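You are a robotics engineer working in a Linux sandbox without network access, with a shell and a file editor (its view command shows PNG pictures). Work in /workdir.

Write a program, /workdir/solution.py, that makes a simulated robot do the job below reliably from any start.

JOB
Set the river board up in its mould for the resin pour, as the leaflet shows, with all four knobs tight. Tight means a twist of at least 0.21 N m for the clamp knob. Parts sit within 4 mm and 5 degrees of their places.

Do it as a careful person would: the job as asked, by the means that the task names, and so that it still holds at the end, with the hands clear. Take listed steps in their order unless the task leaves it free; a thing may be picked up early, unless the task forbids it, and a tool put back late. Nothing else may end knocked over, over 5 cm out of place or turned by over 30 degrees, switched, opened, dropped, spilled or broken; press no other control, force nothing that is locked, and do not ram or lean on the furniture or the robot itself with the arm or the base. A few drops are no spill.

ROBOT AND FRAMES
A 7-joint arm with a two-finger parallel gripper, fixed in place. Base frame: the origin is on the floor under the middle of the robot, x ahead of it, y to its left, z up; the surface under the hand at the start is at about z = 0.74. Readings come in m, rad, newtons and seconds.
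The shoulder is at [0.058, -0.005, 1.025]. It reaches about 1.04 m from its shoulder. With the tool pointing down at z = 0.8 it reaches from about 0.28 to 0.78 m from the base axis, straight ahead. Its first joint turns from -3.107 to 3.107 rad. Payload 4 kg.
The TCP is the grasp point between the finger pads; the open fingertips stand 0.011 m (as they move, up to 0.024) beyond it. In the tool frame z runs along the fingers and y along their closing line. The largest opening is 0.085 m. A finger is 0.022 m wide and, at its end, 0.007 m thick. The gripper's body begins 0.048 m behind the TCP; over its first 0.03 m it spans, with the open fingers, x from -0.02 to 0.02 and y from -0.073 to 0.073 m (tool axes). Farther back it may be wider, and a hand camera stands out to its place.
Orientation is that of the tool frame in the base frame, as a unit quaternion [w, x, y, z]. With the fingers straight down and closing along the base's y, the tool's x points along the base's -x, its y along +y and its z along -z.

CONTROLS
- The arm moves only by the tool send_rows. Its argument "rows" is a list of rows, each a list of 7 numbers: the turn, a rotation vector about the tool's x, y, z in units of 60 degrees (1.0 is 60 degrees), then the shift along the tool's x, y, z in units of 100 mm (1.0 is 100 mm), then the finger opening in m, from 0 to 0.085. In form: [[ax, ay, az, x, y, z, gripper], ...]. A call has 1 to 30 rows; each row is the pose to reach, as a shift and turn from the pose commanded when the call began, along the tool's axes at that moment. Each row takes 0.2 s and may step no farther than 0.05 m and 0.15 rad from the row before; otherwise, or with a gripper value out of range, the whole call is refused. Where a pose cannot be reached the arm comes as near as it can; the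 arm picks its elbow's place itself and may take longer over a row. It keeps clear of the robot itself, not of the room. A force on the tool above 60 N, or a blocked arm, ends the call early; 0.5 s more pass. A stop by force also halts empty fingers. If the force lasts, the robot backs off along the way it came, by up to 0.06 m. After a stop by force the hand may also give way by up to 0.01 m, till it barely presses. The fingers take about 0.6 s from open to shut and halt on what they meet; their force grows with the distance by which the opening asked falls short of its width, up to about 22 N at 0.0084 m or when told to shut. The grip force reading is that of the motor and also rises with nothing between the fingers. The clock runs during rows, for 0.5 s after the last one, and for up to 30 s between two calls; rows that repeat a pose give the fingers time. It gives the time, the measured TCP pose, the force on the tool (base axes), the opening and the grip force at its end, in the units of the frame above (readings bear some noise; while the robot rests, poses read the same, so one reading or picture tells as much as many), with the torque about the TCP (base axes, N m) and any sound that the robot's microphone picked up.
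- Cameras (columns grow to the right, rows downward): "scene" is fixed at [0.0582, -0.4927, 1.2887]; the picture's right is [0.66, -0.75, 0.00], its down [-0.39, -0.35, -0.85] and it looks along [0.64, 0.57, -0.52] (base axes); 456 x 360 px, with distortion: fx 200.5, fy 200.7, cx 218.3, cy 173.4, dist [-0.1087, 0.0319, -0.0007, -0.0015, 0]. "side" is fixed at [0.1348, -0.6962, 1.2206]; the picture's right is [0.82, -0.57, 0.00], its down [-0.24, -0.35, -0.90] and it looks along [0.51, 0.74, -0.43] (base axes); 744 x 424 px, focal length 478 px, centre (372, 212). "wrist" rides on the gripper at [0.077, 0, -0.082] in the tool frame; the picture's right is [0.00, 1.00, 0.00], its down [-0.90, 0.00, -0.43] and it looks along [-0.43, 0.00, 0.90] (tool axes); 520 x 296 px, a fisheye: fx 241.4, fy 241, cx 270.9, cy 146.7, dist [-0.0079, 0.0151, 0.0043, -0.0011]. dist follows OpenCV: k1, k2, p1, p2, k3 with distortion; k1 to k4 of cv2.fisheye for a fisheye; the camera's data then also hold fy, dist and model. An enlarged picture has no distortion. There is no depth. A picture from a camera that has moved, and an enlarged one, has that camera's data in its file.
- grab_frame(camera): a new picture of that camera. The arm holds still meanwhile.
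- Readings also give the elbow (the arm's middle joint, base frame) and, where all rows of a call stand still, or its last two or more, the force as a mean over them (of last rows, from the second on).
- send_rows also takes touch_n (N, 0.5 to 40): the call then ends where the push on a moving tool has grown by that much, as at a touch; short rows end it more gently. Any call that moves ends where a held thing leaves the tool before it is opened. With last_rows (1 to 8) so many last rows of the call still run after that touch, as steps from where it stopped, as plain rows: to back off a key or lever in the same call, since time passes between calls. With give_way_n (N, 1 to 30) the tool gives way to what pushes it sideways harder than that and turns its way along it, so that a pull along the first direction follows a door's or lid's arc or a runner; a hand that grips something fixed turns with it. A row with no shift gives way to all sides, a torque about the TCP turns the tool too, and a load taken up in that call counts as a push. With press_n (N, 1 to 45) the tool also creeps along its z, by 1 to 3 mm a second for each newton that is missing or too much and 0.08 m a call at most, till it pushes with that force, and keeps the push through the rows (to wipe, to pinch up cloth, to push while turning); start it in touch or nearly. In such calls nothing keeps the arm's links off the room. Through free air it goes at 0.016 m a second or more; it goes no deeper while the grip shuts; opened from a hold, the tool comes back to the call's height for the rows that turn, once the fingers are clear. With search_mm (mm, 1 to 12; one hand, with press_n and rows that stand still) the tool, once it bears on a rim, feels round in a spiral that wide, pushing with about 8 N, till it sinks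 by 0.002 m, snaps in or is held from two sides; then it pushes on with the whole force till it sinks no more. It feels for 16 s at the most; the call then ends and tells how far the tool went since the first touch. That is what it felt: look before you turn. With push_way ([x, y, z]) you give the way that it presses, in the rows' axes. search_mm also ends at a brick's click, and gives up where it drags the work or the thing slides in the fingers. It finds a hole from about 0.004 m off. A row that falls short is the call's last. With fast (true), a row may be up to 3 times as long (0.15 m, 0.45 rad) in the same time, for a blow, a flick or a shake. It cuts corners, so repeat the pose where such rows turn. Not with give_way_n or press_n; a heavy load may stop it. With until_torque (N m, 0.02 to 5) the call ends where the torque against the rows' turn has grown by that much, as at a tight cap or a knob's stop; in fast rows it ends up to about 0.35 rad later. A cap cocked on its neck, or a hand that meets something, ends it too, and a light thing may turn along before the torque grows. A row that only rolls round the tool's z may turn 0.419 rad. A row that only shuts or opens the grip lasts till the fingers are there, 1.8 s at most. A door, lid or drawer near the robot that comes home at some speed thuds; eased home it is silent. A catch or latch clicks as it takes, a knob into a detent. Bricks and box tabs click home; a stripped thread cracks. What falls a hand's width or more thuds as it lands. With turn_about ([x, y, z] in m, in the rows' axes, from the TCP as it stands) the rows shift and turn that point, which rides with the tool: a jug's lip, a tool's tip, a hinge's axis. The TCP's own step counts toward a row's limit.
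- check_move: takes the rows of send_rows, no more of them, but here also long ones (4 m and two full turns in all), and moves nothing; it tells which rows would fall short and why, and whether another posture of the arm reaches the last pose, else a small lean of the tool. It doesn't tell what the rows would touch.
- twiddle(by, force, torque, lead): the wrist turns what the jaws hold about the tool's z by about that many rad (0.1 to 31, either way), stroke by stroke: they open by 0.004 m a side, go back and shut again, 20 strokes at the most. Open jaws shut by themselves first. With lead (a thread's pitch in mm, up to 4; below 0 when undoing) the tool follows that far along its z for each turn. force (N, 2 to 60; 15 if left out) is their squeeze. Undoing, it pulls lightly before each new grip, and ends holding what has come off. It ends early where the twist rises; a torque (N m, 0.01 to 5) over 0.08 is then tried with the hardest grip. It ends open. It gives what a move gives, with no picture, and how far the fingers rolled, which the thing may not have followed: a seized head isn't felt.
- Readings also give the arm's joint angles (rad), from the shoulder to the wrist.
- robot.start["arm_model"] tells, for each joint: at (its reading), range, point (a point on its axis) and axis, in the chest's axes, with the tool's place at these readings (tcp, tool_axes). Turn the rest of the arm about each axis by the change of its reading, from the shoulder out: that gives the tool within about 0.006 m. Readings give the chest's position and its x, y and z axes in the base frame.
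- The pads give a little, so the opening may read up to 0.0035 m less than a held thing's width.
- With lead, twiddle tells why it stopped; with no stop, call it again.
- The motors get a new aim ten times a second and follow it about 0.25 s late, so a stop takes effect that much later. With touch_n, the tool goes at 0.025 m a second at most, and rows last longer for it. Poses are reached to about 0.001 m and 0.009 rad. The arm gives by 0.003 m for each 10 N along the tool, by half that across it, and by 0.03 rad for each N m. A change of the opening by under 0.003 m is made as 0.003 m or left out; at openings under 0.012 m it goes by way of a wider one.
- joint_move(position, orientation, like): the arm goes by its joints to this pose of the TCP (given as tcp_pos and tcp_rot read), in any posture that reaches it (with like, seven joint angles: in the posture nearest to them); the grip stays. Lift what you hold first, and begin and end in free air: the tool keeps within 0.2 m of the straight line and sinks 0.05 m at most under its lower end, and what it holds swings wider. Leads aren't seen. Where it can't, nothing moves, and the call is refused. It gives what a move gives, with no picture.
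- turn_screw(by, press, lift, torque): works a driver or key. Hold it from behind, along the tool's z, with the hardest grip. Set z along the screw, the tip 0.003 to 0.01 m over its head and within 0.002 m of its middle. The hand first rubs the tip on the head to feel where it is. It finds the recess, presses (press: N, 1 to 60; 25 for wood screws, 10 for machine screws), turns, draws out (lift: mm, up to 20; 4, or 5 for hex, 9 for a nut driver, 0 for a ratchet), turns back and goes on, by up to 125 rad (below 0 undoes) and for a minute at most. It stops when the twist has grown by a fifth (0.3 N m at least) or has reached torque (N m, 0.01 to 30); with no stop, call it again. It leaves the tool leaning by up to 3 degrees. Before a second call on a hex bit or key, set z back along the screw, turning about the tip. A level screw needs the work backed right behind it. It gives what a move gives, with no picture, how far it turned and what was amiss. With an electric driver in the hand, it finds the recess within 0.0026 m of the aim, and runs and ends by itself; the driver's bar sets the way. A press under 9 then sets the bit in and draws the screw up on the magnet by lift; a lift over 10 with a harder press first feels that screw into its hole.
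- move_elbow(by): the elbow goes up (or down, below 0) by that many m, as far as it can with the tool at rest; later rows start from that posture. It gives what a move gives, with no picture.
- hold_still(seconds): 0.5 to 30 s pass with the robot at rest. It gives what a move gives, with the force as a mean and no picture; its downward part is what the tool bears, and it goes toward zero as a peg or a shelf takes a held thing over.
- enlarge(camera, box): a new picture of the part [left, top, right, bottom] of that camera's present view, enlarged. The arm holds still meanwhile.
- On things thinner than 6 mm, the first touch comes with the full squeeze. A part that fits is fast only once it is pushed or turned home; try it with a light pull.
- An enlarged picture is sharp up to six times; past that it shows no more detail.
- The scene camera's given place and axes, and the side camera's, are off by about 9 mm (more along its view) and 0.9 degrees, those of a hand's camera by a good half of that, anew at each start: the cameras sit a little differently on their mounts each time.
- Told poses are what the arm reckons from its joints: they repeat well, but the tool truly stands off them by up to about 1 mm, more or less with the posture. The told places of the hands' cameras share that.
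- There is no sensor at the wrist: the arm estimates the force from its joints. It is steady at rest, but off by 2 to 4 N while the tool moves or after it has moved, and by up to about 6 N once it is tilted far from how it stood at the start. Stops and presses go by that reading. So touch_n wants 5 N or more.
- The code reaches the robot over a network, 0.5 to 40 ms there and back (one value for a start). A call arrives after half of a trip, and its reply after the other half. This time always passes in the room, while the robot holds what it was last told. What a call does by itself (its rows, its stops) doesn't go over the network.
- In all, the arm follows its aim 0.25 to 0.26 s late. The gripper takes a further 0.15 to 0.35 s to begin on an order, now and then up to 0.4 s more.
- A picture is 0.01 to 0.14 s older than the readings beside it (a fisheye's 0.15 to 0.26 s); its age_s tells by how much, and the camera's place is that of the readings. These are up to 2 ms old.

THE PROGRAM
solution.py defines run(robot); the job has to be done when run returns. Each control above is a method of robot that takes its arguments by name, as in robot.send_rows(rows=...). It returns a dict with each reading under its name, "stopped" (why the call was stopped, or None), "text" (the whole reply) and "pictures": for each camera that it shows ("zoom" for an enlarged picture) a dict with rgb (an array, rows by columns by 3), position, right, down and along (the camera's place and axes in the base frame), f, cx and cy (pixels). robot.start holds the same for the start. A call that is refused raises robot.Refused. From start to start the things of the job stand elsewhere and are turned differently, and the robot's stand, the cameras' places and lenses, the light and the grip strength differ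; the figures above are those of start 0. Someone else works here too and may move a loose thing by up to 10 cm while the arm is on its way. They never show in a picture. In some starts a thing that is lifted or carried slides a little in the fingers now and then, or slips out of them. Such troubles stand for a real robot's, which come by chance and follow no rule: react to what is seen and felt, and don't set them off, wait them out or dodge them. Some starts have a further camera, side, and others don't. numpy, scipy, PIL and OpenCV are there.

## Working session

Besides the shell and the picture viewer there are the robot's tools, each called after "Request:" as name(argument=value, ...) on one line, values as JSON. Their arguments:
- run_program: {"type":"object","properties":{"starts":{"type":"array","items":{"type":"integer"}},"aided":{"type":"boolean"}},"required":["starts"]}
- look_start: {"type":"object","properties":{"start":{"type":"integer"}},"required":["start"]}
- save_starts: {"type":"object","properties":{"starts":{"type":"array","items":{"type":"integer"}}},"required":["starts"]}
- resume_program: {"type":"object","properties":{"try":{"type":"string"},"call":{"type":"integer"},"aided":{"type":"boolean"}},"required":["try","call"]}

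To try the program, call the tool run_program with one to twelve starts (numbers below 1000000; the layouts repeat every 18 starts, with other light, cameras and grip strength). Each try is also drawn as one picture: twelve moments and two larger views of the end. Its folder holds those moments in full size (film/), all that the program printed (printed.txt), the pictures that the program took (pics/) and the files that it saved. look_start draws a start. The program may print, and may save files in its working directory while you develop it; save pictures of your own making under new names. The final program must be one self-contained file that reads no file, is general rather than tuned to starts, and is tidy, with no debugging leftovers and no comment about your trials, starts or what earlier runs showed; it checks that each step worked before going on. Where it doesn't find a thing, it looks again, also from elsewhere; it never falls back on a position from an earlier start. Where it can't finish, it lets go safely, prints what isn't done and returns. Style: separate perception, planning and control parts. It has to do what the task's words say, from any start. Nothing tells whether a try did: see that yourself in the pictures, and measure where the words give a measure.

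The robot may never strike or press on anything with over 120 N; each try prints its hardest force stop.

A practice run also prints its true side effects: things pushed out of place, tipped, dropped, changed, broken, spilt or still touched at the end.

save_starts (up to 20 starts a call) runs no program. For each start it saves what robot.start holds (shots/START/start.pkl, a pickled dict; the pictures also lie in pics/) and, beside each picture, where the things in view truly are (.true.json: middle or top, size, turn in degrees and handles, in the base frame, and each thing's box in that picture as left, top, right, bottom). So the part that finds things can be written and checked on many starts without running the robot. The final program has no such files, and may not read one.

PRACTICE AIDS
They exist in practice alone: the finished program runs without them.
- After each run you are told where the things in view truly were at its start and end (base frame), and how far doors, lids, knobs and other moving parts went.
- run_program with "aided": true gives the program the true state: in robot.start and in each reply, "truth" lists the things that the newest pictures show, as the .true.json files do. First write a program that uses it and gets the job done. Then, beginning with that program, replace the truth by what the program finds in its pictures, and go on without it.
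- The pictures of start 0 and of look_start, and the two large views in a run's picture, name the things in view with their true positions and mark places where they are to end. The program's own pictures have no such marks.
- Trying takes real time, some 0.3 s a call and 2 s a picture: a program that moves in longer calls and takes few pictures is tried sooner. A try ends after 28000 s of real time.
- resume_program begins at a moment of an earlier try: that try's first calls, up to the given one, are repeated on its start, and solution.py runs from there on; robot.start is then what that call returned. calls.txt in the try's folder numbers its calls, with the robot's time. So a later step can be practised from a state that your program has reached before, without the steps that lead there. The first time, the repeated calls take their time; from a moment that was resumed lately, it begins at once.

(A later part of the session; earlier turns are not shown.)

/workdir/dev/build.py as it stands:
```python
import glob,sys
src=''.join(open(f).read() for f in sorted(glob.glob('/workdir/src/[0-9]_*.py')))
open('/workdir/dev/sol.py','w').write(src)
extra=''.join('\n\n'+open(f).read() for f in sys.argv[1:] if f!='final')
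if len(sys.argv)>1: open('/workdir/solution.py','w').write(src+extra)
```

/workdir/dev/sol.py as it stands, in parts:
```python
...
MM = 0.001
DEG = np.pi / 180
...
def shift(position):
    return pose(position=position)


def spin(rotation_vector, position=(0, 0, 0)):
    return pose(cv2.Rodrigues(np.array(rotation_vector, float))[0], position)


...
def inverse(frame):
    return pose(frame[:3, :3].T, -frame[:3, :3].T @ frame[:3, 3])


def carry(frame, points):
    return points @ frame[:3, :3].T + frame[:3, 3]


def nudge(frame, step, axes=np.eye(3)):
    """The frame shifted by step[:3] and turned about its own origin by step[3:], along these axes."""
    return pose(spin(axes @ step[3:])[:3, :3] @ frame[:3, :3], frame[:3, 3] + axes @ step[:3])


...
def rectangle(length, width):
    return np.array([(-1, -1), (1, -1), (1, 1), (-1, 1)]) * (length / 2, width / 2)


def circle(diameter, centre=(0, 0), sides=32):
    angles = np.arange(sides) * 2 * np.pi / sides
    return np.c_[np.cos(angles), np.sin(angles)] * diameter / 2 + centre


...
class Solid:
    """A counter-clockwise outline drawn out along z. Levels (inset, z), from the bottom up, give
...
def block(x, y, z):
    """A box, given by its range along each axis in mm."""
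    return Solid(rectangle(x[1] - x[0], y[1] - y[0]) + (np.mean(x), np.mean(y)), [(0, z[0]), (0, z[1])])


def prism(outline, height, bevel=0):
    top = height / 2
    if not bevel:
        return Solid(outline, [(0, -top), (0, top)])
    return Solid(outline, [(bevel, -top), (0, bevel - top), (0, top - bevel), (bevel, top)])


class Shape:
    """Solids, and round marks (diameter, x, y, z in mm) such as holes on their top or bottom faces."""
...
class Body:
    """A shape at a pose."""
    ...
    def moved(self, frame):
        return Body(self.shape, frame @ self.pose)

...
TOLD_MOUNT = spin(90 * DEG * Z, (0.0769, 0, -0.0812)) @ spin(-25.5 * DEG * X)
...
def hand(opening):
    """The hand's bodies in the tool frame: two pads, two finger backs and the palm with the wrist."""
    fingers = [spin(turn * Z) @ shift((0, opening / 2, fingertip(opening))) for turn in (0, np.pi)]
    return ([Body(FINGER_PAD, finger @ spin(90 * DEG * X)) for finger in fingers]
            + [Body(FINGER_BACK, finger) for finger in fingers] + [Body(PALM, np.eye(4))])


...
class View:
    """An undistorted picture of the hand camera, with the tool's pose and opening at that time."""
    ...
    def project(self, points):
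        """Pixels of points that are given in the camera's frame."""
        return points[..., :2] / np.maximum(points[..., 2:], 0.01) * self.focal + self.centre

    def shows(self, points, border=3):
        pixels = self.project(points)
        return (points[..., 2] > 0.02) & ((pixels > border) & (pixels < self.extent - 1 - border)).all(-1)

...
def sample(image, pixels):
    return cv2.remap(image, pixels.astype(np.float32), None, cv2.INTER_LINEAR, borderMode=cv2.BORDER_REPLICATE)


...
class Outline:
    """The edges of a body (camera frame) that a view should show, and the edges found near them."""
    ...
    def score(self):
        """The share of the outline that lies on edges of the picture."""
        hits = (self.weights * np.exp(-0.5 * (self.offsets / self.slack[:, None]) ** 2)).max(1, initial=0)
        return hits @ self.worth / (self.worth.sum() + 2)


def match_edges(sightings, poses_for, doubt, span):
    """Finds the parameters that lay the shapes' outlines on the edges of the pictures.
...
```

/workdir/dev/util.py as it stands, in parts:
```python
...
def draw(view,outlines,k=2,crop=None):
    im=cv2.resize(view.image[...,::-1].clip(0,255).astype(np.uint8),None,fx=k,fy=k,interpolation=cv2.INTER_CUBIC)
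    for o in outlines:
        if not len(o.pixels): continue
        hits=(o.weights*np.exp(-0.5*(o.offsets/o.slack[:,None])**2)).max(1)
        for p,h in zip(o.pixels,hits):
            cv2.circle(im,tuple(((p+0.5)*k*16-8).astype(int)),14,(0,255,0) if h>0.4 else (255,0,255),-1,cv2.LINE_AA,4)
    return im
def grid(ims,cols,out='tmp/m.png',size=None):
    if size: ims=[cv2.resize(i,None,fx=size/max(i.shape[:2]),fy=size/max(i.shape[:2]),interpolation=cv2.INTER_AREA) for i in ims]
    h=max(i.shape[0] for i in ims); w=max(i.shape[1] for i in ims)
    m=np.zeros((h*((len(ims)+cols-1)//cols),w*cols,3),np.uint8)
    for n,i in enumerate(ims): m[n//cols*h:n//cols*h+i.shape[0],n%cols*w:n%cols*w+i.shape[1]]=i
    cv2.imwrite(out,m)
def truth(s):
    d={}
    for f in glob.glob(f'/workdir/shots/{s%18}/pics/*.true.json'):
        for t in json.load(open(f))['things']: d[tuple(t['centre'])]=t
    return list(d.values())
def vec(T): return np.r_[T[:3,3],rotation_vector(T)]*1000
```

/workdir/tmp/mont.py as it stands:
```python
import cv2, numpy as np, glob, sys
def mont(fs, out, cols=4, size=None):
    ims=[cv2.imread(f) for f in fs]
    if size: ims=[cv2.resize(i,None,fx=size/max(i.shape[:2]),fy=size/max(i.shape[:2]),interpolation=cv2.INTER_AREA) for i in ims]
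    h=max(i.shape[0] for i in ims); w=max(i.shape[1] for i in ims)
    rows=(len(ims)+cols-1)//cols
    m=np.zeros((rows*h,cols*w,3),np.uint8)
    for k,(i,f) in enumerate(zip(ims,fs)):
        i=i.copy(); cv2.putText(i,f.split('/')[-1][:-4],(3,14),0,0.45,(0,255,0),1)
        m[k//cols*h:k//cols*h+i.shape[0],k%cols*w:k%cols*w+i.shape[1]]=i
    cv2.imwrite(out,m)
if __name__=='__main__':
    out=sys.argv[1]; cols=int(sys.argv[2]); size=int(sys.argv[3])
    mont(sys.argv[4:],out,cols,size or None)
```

View /workdir/tmp/m.png

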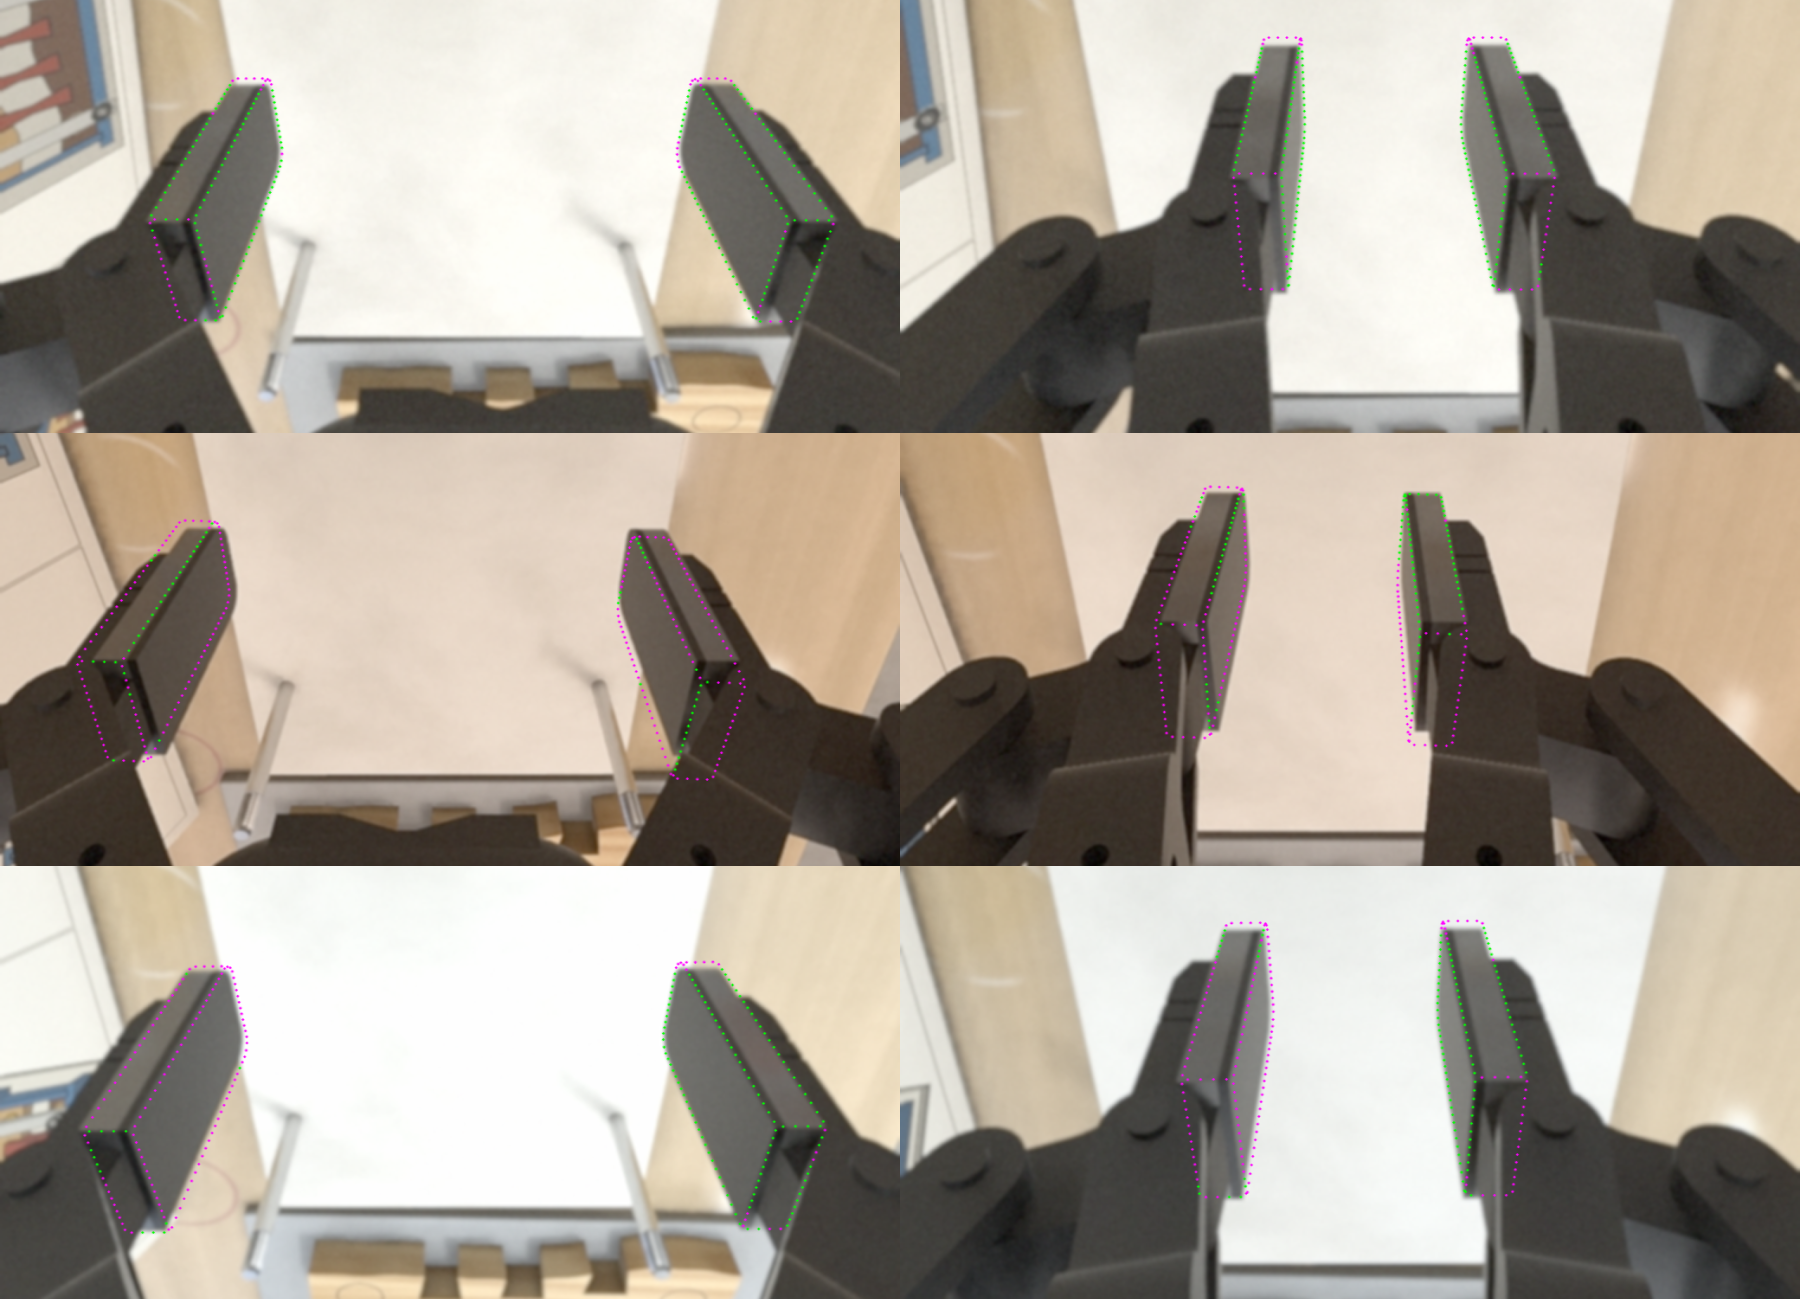

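```bash
cd /workdir && cat > dev/t3.py <<'E'
from util import *
import sol
res=pickle.load(open('tmp/mounts.pkl','rb'))
logs={s:pickle.load(open(f'runs/010_start{s}/log.pkl','rb')) for s in res}
res[6]=(TOLD_MOUNT@spin(np.array([7.4,3.3,-7.0])*1e-3,np.array([4.8,0.3,-10.7])*1e-3),res[6][1])
V={s:[View(l['pic'],l['width']) for l in logs[s] if l['tag']=='f'][:2] for s in res}
def padshape(r,th=6.5,L=37.5,hw=11):
    a=np.linspace(0,np.pi/2,4); arc=np.c_[hw-r+r*np.cos(a),-r+r*np.sin(a)]
    return Shape([Solid(np.vstack([[(-hw,-L),(hw,-L)],arc,(arc*(-1,1))[::-1]]),[(0,-th),(0,0)])],spacing=1.5)
def calib(views):
    M=TOLD_MOUNT
    pads=[(v,h) for v in views for h in hand(v.opening)[:2]]
    for span,d in ((45,.006),(12,.003),(4,.002)):
        S=[(v,h.shape,[b.moved(inverse(M)) for b in hand(v.opening)[2:4]]) for v,h in pads]
        x,O=match_edges(S,lambda x:[inverse(nudge(M,x))@h.pose for v,h in pads],[d]*3+[d*1.5]*3,span)
        M=nudge(M,x)
    return M,np.mean([o.score() for o in O])
for r,th,L in ((3,6.5,37.5),(4,6.5,37.5),(5,6.5,37.5),(4,6.5,38),(4,6.8,37.5),(4,6.5,37)):
    sol.FINGER_PAD=padshape(r,th,L); E=[];S=[]
    for s in res:
        M,sc=calib(V[s]); D=M@inverse(res[s][0]); E.append(vec(D)); S.append(sc)
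    E=np.array(E); print(r,th,L,np.round(S,2),'mean',E.mean(0).round(1),'sd',E.std(0).round(1))
E
python dev/t3.py
```

```text
3 6.5 37.5 [0.8  0.84 0.78 0.81 0.83 0.81 0.84 0.8 ] mean [-0.3  0.2  1.2  0.5  7.9  1.2] sd [0.3 0.3 0.8 1.1 6.  2.9]
4 6.5 37.5 [0.83 0.88 0.8  0.83 0.89 0.85 0.89 0.82] mean [-0.2  0.2  0.5  0.9 13.7  1.2] sd [0.3 0.3 0.5 1.  3.4 2.8]
5 6.5 37.5 [0.87 0.91 0.83 0.86 0.92 0.88 0.92 0.85] mean [-0.3  0.2  0.3  0.8  7.8  1.2] sd [0.3 0.3 0.5 1.1 2.5 2.7]
4 6.5 38 [0.83 0.85 0.8  0.83 0.85 0.85 0.87 0.82] mean [-0.3  0.2  1.   0.7  7.1  1.2] sd [0.3 0.3 0.5 1.  4.3 2.9]
4 6.8 37.5 [0.83 0.88 0.81 0.84 0.88 0.84 0.88 0.83] mean [ 0.   0.2  0.3  0.9 16.2  1.2] sd [0.3 0.3 0.5 1.  2.  2.9]
4 6.5 37 [0.85 0.9  0.82 0.85 0.9  0.88 0.91 0.84] mean [-0.3  0.2  0.7  0.8 10.4  1.2] sd [0.3 0.3 0.5 1.2 2.8 2.7]
```

```bash
cd /workdir && cat >> dev/util.py <<'E'
def load010(s):
    res=pickle.load(open('/workdir/tmp/mounts.pkl','rb'))
    res[6]=(TOLD_MOUNT@spin(np.array([7.4,3.3,-7.0])*1e-3,np.array([4.8,0.3,-10.7])*1e-3),spin(-90*DEG*Z,(0.48,0.08,0.76)))
    log=pickle.load(open(f'/workdir/runs/010_start{s}/log.pkl','rb'))
    return res[s][0],res[s][1],log
E
cat > dev/t4.py <<'E'
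from util import *
ims=[]
for s in (14,16,5):
    M,B,log=load010(s); res=0.0015
    xs=np.arange(1.05,0.15,-res); ys=np.arange(0.9,-0.55,-res)
    P=np.stack(np.broadcast_arrays(xs[:,None],ys[None],0.748),-1)
    acc=np.zeros(P.shape,np.float32); best=np.zeros(P.shape[:2])
    for l in log:
        if l['tag']!='s': continue
        v=View(l['pic'],l['width']); Q=carry(inverse(v.tool@M),P); u=v.project(Q)
        w=v.shows(Q)*(u[...,1]<430)/np.linalg.norm(Q,axis=2); m=w>best; acc[m]=sample(v.image,u)[m]; best=np.maximum(best,w)
    o=acc[...,::-1].astype(np.uint8).copy()
    for x in np.arange(0.2,1.05,0.1):
        cv2.putText(o,'%.1f'%x,(0,int((1.05-x)/res)),0,0.4,(0,255,0))
        for y in np.arange(-0.5,0.9,0.1): cv2.circle(o,(int((0.9-y)/res),int((1.05-x)/res)),1,(0,255,0),-1); cv2.putText(o,'%.1f'%y,(int((0.9-y)/res)-10,12),0,0.4,(0,255,0))
    ims.append(o)
grid(ims,2)
E
python dev/t4.py
```

```text
(no output)
```

View /workdir/tmp/m.png

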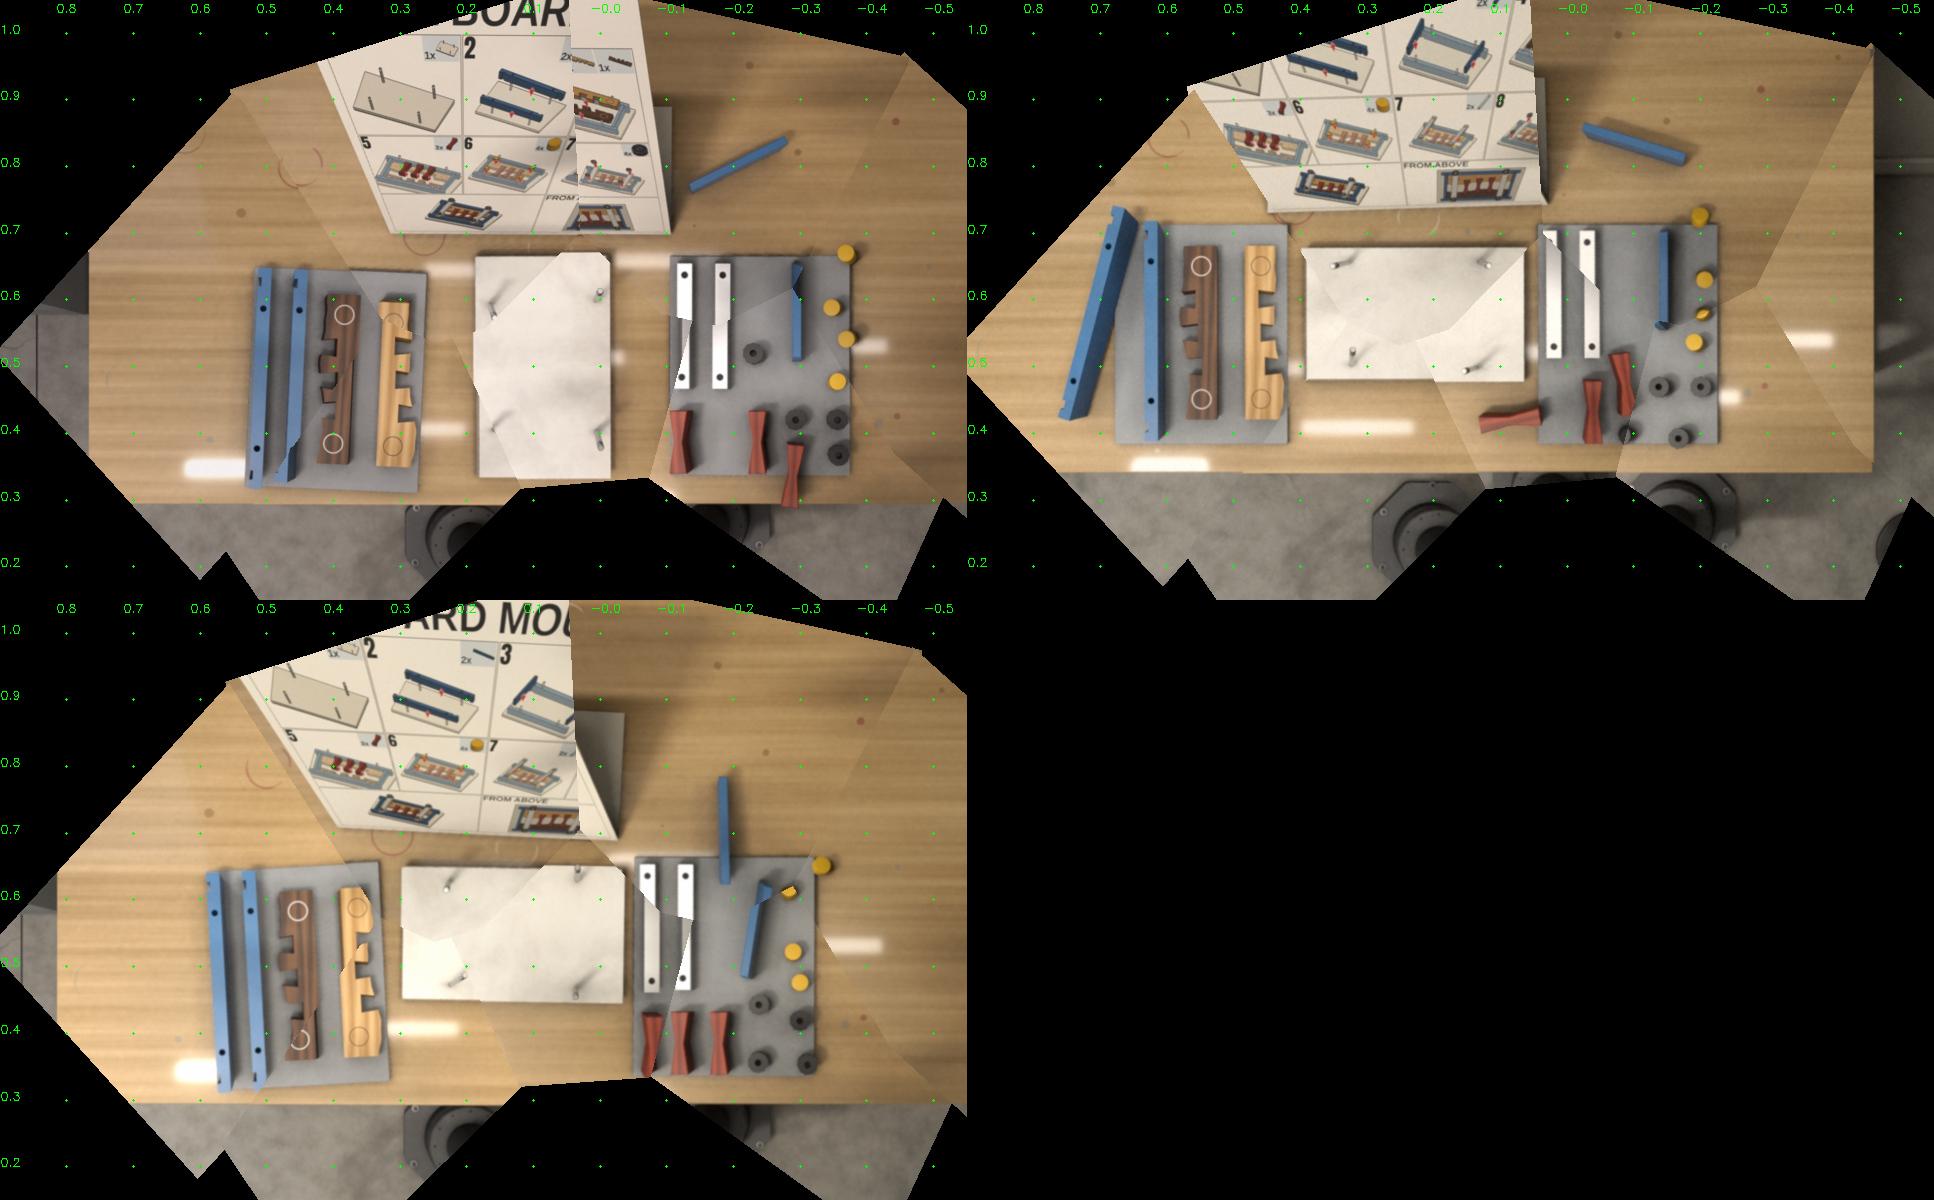

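```bash
cd /workdir && cat >> dev/util.py <<'E'
def loadpic(f):
    c=json.load(open(f[:-4]+'.json')); c['rgb']=cv2.imread(f)[...,::-1].copy()
    return c
E
python tmp/mont.py tmp/m.png 4 400 runs/004_start1/pics/0{03,06,09,13,16,20,23,27,30,33,37,40}_zoom.png
```

```text
(no output)
```

View /workdir/tmp/m.png

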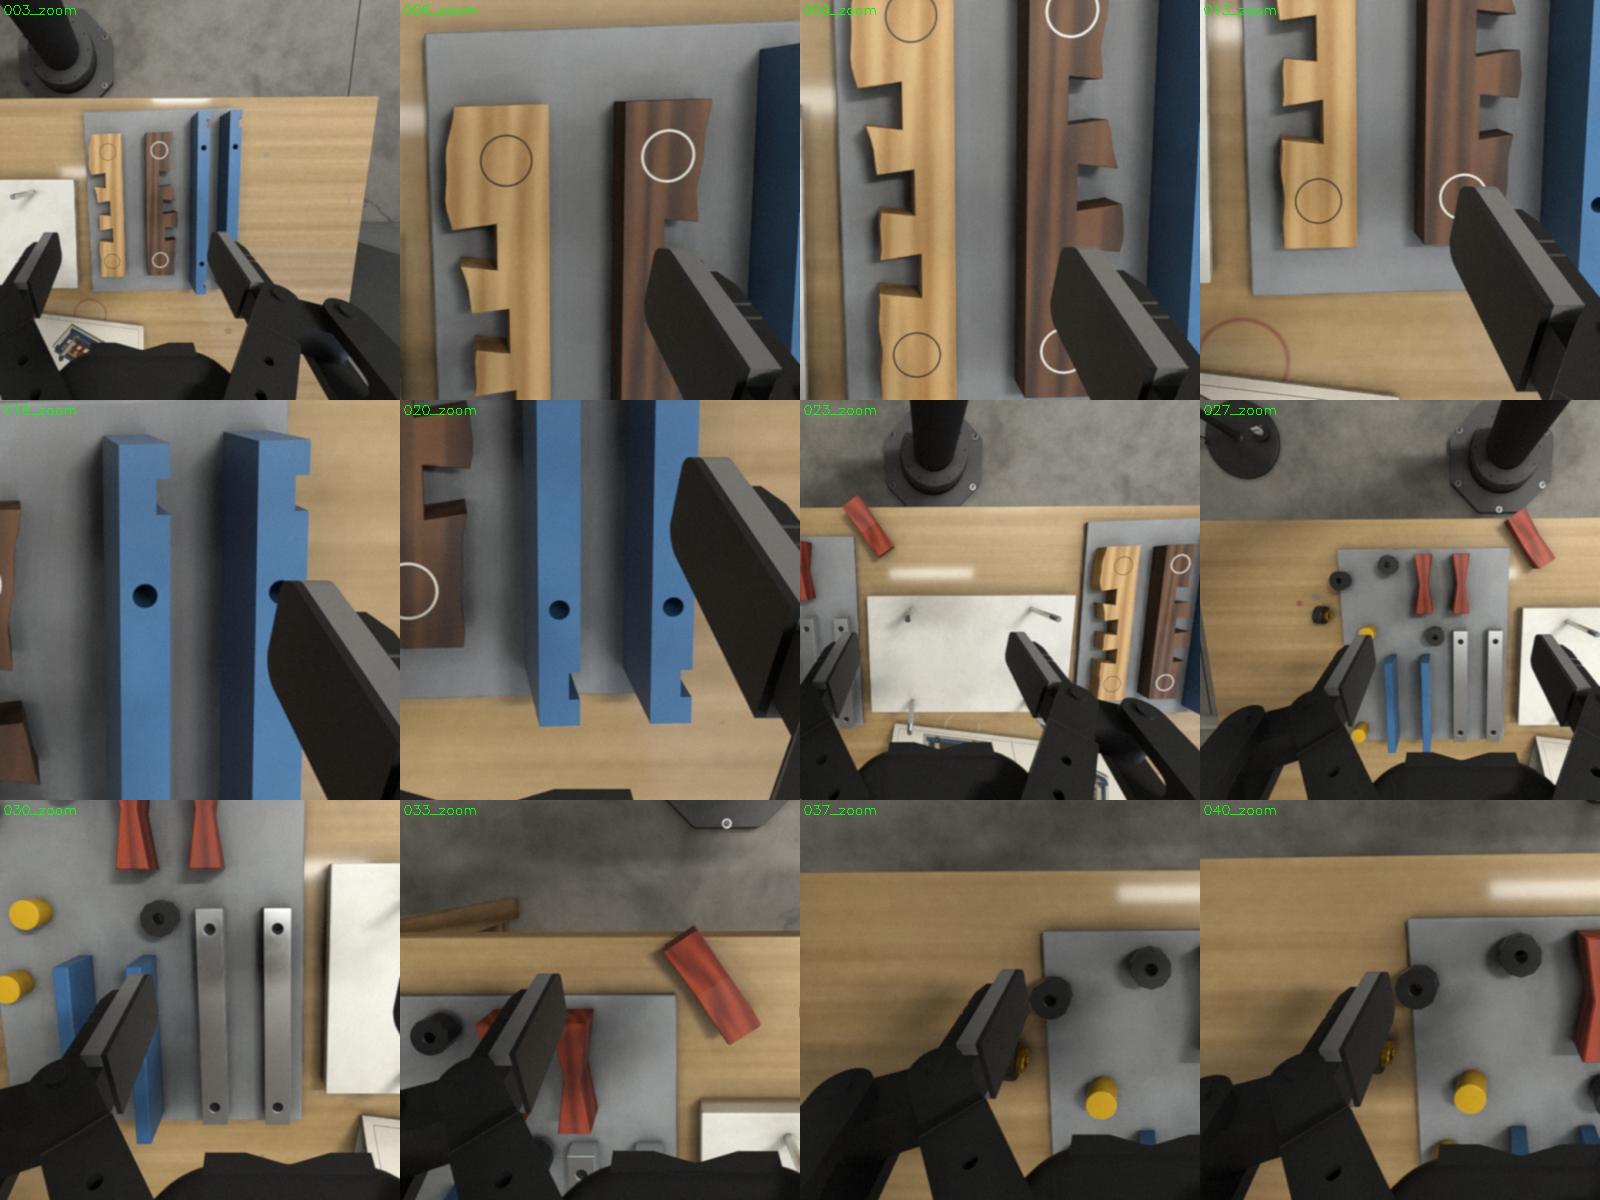

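```bash
cd /workdir && cat > src/2_models.py <<'E'


# ======================================================================================
# Models (measures in mm)
# ======================================================================================

TOLD_MOUNT = spin(90 * DEG * Z, (0.0769, 0, -0.0812)) @ spin(-25.5 * DEG * X)
MAX_OPENING = 0.085

FINGER_PAD = Shape([Solid([(-11, -37.5), (11, -37.5), (11, -5), (10.3, -2.5), (8.5, -0.7), (6, 0), (-6, 0),
                           (-8.5, -0.7), (-10.3, -2.5), (-11, -5)], [(0, -6.5), (0, 0)])], spacing=1.5)
FINGER_BACK = Shape([block((-8, 8), (6.5, 13), (-38, -7)), block((-14, 14), (2, 20), (-60, -38)),
                     block((-14, 14), (20, 35), (-60, -42))], spacing=20)
PALM = Shape([block((-20, 20), (-42, 42), (-100, -48)), block((-20, 20), (-75, 75), (-100, -55))], spacing=20)
WRIST = Shape([block((-56, -30), (-18, 18), (-122, -80)), block((30, 99), (-25, 25), (-122, -81)),
               block((30, 78), (-46, 46), (-168, -133)), Solid(circle(84, sides=12), [(0, -350), (0, -94)])],
              spacing=20)


def fingertip(opening):
    """How far the fingertips stand beyond the TCP: the fingers swing on links of 57 mm."""
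    return np.sqrt(0.0572 ** 2 - (opening / 2 - 0.005) ** 2) - 0.0328


def gripper(opening):
    """The gripper's bodies in the tool frame: two pads, two finger backs and the palm."""
    fingers = [spin(turn * Z) @ shift((0, opening / 2, fingertip(opening))) for turn in (0, np.pi)]
    return ([Body(FINGER_PAD, finger @ spin(90 * DEG * X)) for finger in fingers]
            + [Body(FINGER_BACK, finger) for finger in fingers] + [Body(PALM, np.eye(4))])


def hand(opening):
    return gripper(opening) + [Body(WRIST, np.eye(4))]


@dataclass(eq=False)
class Kind:
    """A kind of thing. Its length runs along x, and z points up when it stands as in the mould."""
    name: str
    shape: Shape
    colour: str
    count: int = 1
    same: tuple = (np.eye(4),)       # the turns that leave it as it was
    rests: tuple = (Z,)              # the directions that may point up when it lies about
    holds: tuple = (0,)              # where along x it can be gripped
    is_round: bool = False


HALF_TURN = {name: spin(np.pi * axis) for name, axis in zip("xyz", (X, Y, Z))}
ANY_WAY_ROUND = (np.eye(4), *HALF_TURN.values())
ROUND = tuple(spin(angle * DEG * Z) for angle in range(0, 360, 15))

STUDS = [(x, y) for y in (79, -79) for x in (95, -95)]
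NOTCHES = (-48, 0, 48)
PALE_NOTCH_FLOORS, DARK_NOTCH_FLOORS = (28, 22, 18.8), (21.5, 27.5, 30.7)
SLAB_BACK = 22


def slab(side, bank, floors):
    """A slab whose straight edge lies on that side of x. Its bank (x, width) and the floors of
    its dovetail notches are measured from that edge."""
    xs, widths = np.array(bank, float).T
    outline = [(124, 0), (-124, 0)] + [point for point in bank if min(abs(point[0] - x) for x in NOTCHES) > 12]
    for x, floor in zip(NOTCHES, floors):
        left, right = np.interp((x - 10.5, x + 10.5), xs, widths)
        at = next(i for i, point in enumerate(outline) if i > 1 and point[0] > x)
        outline[at:at] = [(x - 13 + (left - floor) / 8, left), (x - 13, floor),
                          (x + 13, floor), (x + 13 - (right - floor) / 8, right)]
    outline = [(x, side * (SLAB_BACK - width)) for x, width in outline][::side]
    rings = [(diameter, x, side * (SLAB_BACK - 22.4), 10) for diameter in (25.6, 28.2) for x in (-95, 95)]
    return Shape([prism(outline, 20)], rings)


BASE = Kind("base", Shape([block((-165, 165), (-100, 100), (-20, 0))]
                          + [Solid(circle(8, stud, 16), [(0, 0), (0, 70), (1, 71)]) for stud in STUDS], spacing=4),
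            "white", same=(np.eye(4), HALF_TURN["z"]))
TRAYS = [Kind("tray", Shape([prism(rectangle(330, width), 8)], spacing=4), "grey", same=ANY_WAY_ROUND)
         for width in (270, 260)]
LEAFLET = Kind("leaflet", Shape([prism(rectangle(420, 297), 2)], spacing=6), "white",
               rests=(np.array([0, np.cos(30 * DEG), np.sin(30 * DEG)]),))
LONG_WALL = Kind("long wall", Shape([prism([
    (-150, -9), (150, -9), (150, 9), (137.4, 9), (137.4, 4), (124.6, 4), (124.6, 9),
    (-124.6, 9), (-124.6, 4), (-137.4, 4), (-137.4, 9), (-150, 9)], 40)],
    [(9, x, 0, z) for x in (-95, 95) for z in (-20, 20)]),
    "blue", 2, (np.eye(4), HALF_TURN["y"]), (Z, Y, -Y), (0, 20, -20, 40, -40, 60, -60))
SHORT_WALL = Kind("short wall", Shape([prism(rectangle(148.8, 12), 40, 1)]),
                  "blue", 2, ANY_WAY_ROUND, (Z, Y), (0, 20, -20, 40, -40, 60, -60))
PALE_SLAB = Kind("pale slab", slab(1, [
    (-124, 49.4), (-117, 50.4), (-100, 53.8), (-86, 54.2), (-74, 54.8), (-66, 53.8), (-58, 51.6), (-37.5, 47.8),
    (-24, 44), (-10.5, 42.4), (10.5, 40.7), (20, 41.2), (30, 40.9), (37.5, 41.7), (58, 42.5), (76, 43.9),
    (93, 42.1), (109, 43.1), (124, 43.1)], PALE_NOTCH_FLOORS), "pale", rests=(Z, -Z, -Y, Y), holds=(24, -24))
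DARK_SLAB = Kind("dark slab", slab(-1, [
    (-124, 44.6), (-117, 43.8), (-107, 42), (-91, 41), (-82, 39.2), (-75, 38.4), (-66, 39.4), (-59, 39.7),
    (-37.5, 42.9), (-30, 44.9), (-20, 46.5), (-10.5, 49.7), (10, 52.3), (25, 53.8), (32, 53.2), (37.5, 52.2),
    (58.5, 50.6), (67, 49), (76, 48), (88, 48.4), (101, 47.2), (111, 48.1), (118, 48.5), (124, 47.7)],
    DARK_NOTCH_FLOORS), "dark", rests=(Z, -Z, Y, -Y), holds=(24, -24))
KEY = Kind("key", Shape([prism([(-44, -12.5), (0, -7), (44, -12.5), (44, 12.5), (0, 7), (-44, 12.5)], 30, 1)],
                        spacing=2), "red", 3, ANY_WAY_ROUND, (Z, Y), (0, 15, -15, 30, -30))
PAD = Kind("pad", Shape([prism(circle(24), 20)], spacing=2), "yellow", 4,
           ROUND + tuple(turn @ HALF_TURN["x"] for turn in ROUND), (Z, X), is_round=True)
BAR = Kind("bar", Shape([prism(rectangle(192, 22), 16)], [(10.4, x, 0, z) for x in (-79, 79) for z in (-8, 8)]),
           "steel", 2, ANY_WAY_ROUND, (Z, Y), (0, 20, -20, 40, -40))
KNOB = Kind("knob", Shape([Solid(circle(30), [(7, -13), (7, -7), (0, -7), (0, 7)])],
                          [(9.5, 0, 0, 7), (8, 0, 0, -13)], spacing=2), "black", 4, ROUND, (Z, X, -Z), is_round=True)
KIT = (LONG_WALL, PALE_SLAB, DARK_SLAB, BAR, SHORT_WALL, KEY, PAD, KNOB)
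E
cat > dev/t5.py <<'E'
from util import *
import collections
names={'long mould wall':LONG_WALL,'short mould wall':SHORT_WALL,'pale wood slab':PALE_SLAB,'dark wood slab':DARK_SLAB,'bow-tie key':KEY,'pressure pad':PAD,'hold-down bar':BAR,'mould base':BASE}
C=collections.defaultdict(list); SC=collections.defaultdict(list); ims=[]
for s in (1,2,5,6,10,13,14,16):
    M,B,log=load010(s); V=[View(l['pic'],l['width']) for l in log if l['tag']=='s']
    H=[h.moved(inverse(M)) for h in gripper(0.085)]; OL=collections.defaultdict(list)
    for t in truth(s):
        k=names[t['name']]
        if t['tilt']>2: continue
        c=np.array(t['centre']); 
        if k is BASE: c[2]=0.76
        T=spin((t['yaw']+(90 if k in(SHORT_WALL,BAR,KEY) else 0))*DEG*Z,c)
        if k in (PALE_SLAB,DARK_SLAB): T=T@shift((0,5.4*MM*(1 if k is PALE_SLAB else -1),0))
        best=None
        for flip in ((np.eye(4),HALF_TURN['z']) if k is LONG_WALL else (np.eye(4),)):
            T1=T@flip
            vs=sorted(V,key=lambda v:-Outline(v,Body(k.shape,inverse(v.tool@M)@T1),H,2).share)[:2]
            x,O=match_edges([(v,k.shape,H) for v in vs],lambda x:[inverse(v.tool@M)@nudge(T1,x) for v in vs],[.003]*3+[.03]*3,6)
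            if best is None or O[0].score()>best[0]: best=(O[0].score(),x,O,nudge(T1,x),vs)
        sc,x,O,T1,vs=best; SC[k.name].append(np.r_[sc,x*1000])
        for v,o in zip(vs,O): OL[id(v)].append(o)
        v=vs[0]; F=inverse(v.tool@M)@T1; up=k.shape.face_normals[:,2]>0.9; P=carry(F,k.shape.face_points[up]); P=P[v.shows(P)]
        if len(P): C[k.name].append(np.r_[s,np.median(sample(v.image,v.project(P)[None])[0],0)])
    if s==6: ims=[draw(v,OL[id(v)]) for v in (V[2],V[4])]
for k,v in C.items():
    v=np.array(v)[:,1:]+8; f=np.c_[np.log(v[:,0]/v[:,1]),np.log(v[:,2]/v[:,1]),np.log(v.mean(1))]
    S=np.array(SC[k]); print(k,'min',f.min(0).round(2),'max',f.max(0).round(2),'| score',S[:,0].min().round(2),S[:,0].mean().round(2),'err',S[:,1:].mean(0).round(1),S[:,1:].std(0).round(1))
grid(ims,2,size=950)
E
python dev/t5.py
```

```text
base min [-0.02 -0.13  5.36] max [ 0.12 -0.01  5.53] | score 0.67 0.77 err [ 0.4  0.4 -0.1 -0.8 -1.   1.1] [1.  0.7 0.5 2.1 2.6 4.7]
long wall min [-0.33  0.13  4.85] max [-0.12  0.27  5.14] | score 0.66 0.77 err [ 0.2  0.4  1.3 -1.2  0.4 -0.2] [ 1.   1.2  0.8 14.9  3.6  6.7]
short wall min [-0.37  0.17  4.55] max [-0.2   0.33  4.98] | score 0.28 0.65 err [  0.5  -0.   -0.  -13.9  -5.7   0.7] [ 1.1  1.   1.2 42.2 10.3  4.1]
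bar min [-0.03 -0.09  5.12] max [0.11 0.02 5.56] | score 0.45 0.63 err [ 0.5  0.1  0.6  5.7 -2.4  0.7] [ 1.1  0.8  1.  75.   3.4  3.4]
dark slab min [ 0.16 -0.26  4.37] max [ 0.32 -0.11  4.76] | score 0.53 0.66 err [ 0.3  0.9  1.3 -1.3 -1.8 -1.3] [ 1.1  1.2  1.1 26.1  4.   6.7]
pale slab min [ 0.16 -0.42  5.08] max [ 0.3  -0.3   5.26] | score 0.61 0.74 err [ 0.3  0.6  1.   7.7 -0.1  0. ] [ 0.8  0.9  0.6 15.7  2.3  6.3]
key min [ 0.37 -0.24  4.56] max [ 0.64 -0.07  4.89] | score 0.43 0.62 err [  0.4  -0.3  -0.1 -35.6   2.1   1.5] [ 0.9  1.2  1.3 39.8  8.6  8.5]
pad min [ 0.17 -1.1   4.84] max [ 0.34 -0.73  5.14] | score 0.5 0.7 err [  0.6  -0.5   0.2 -45.5 -16.3   0.1] [ 1.1  1.   0.9 42.6 26.1  6.7]
```

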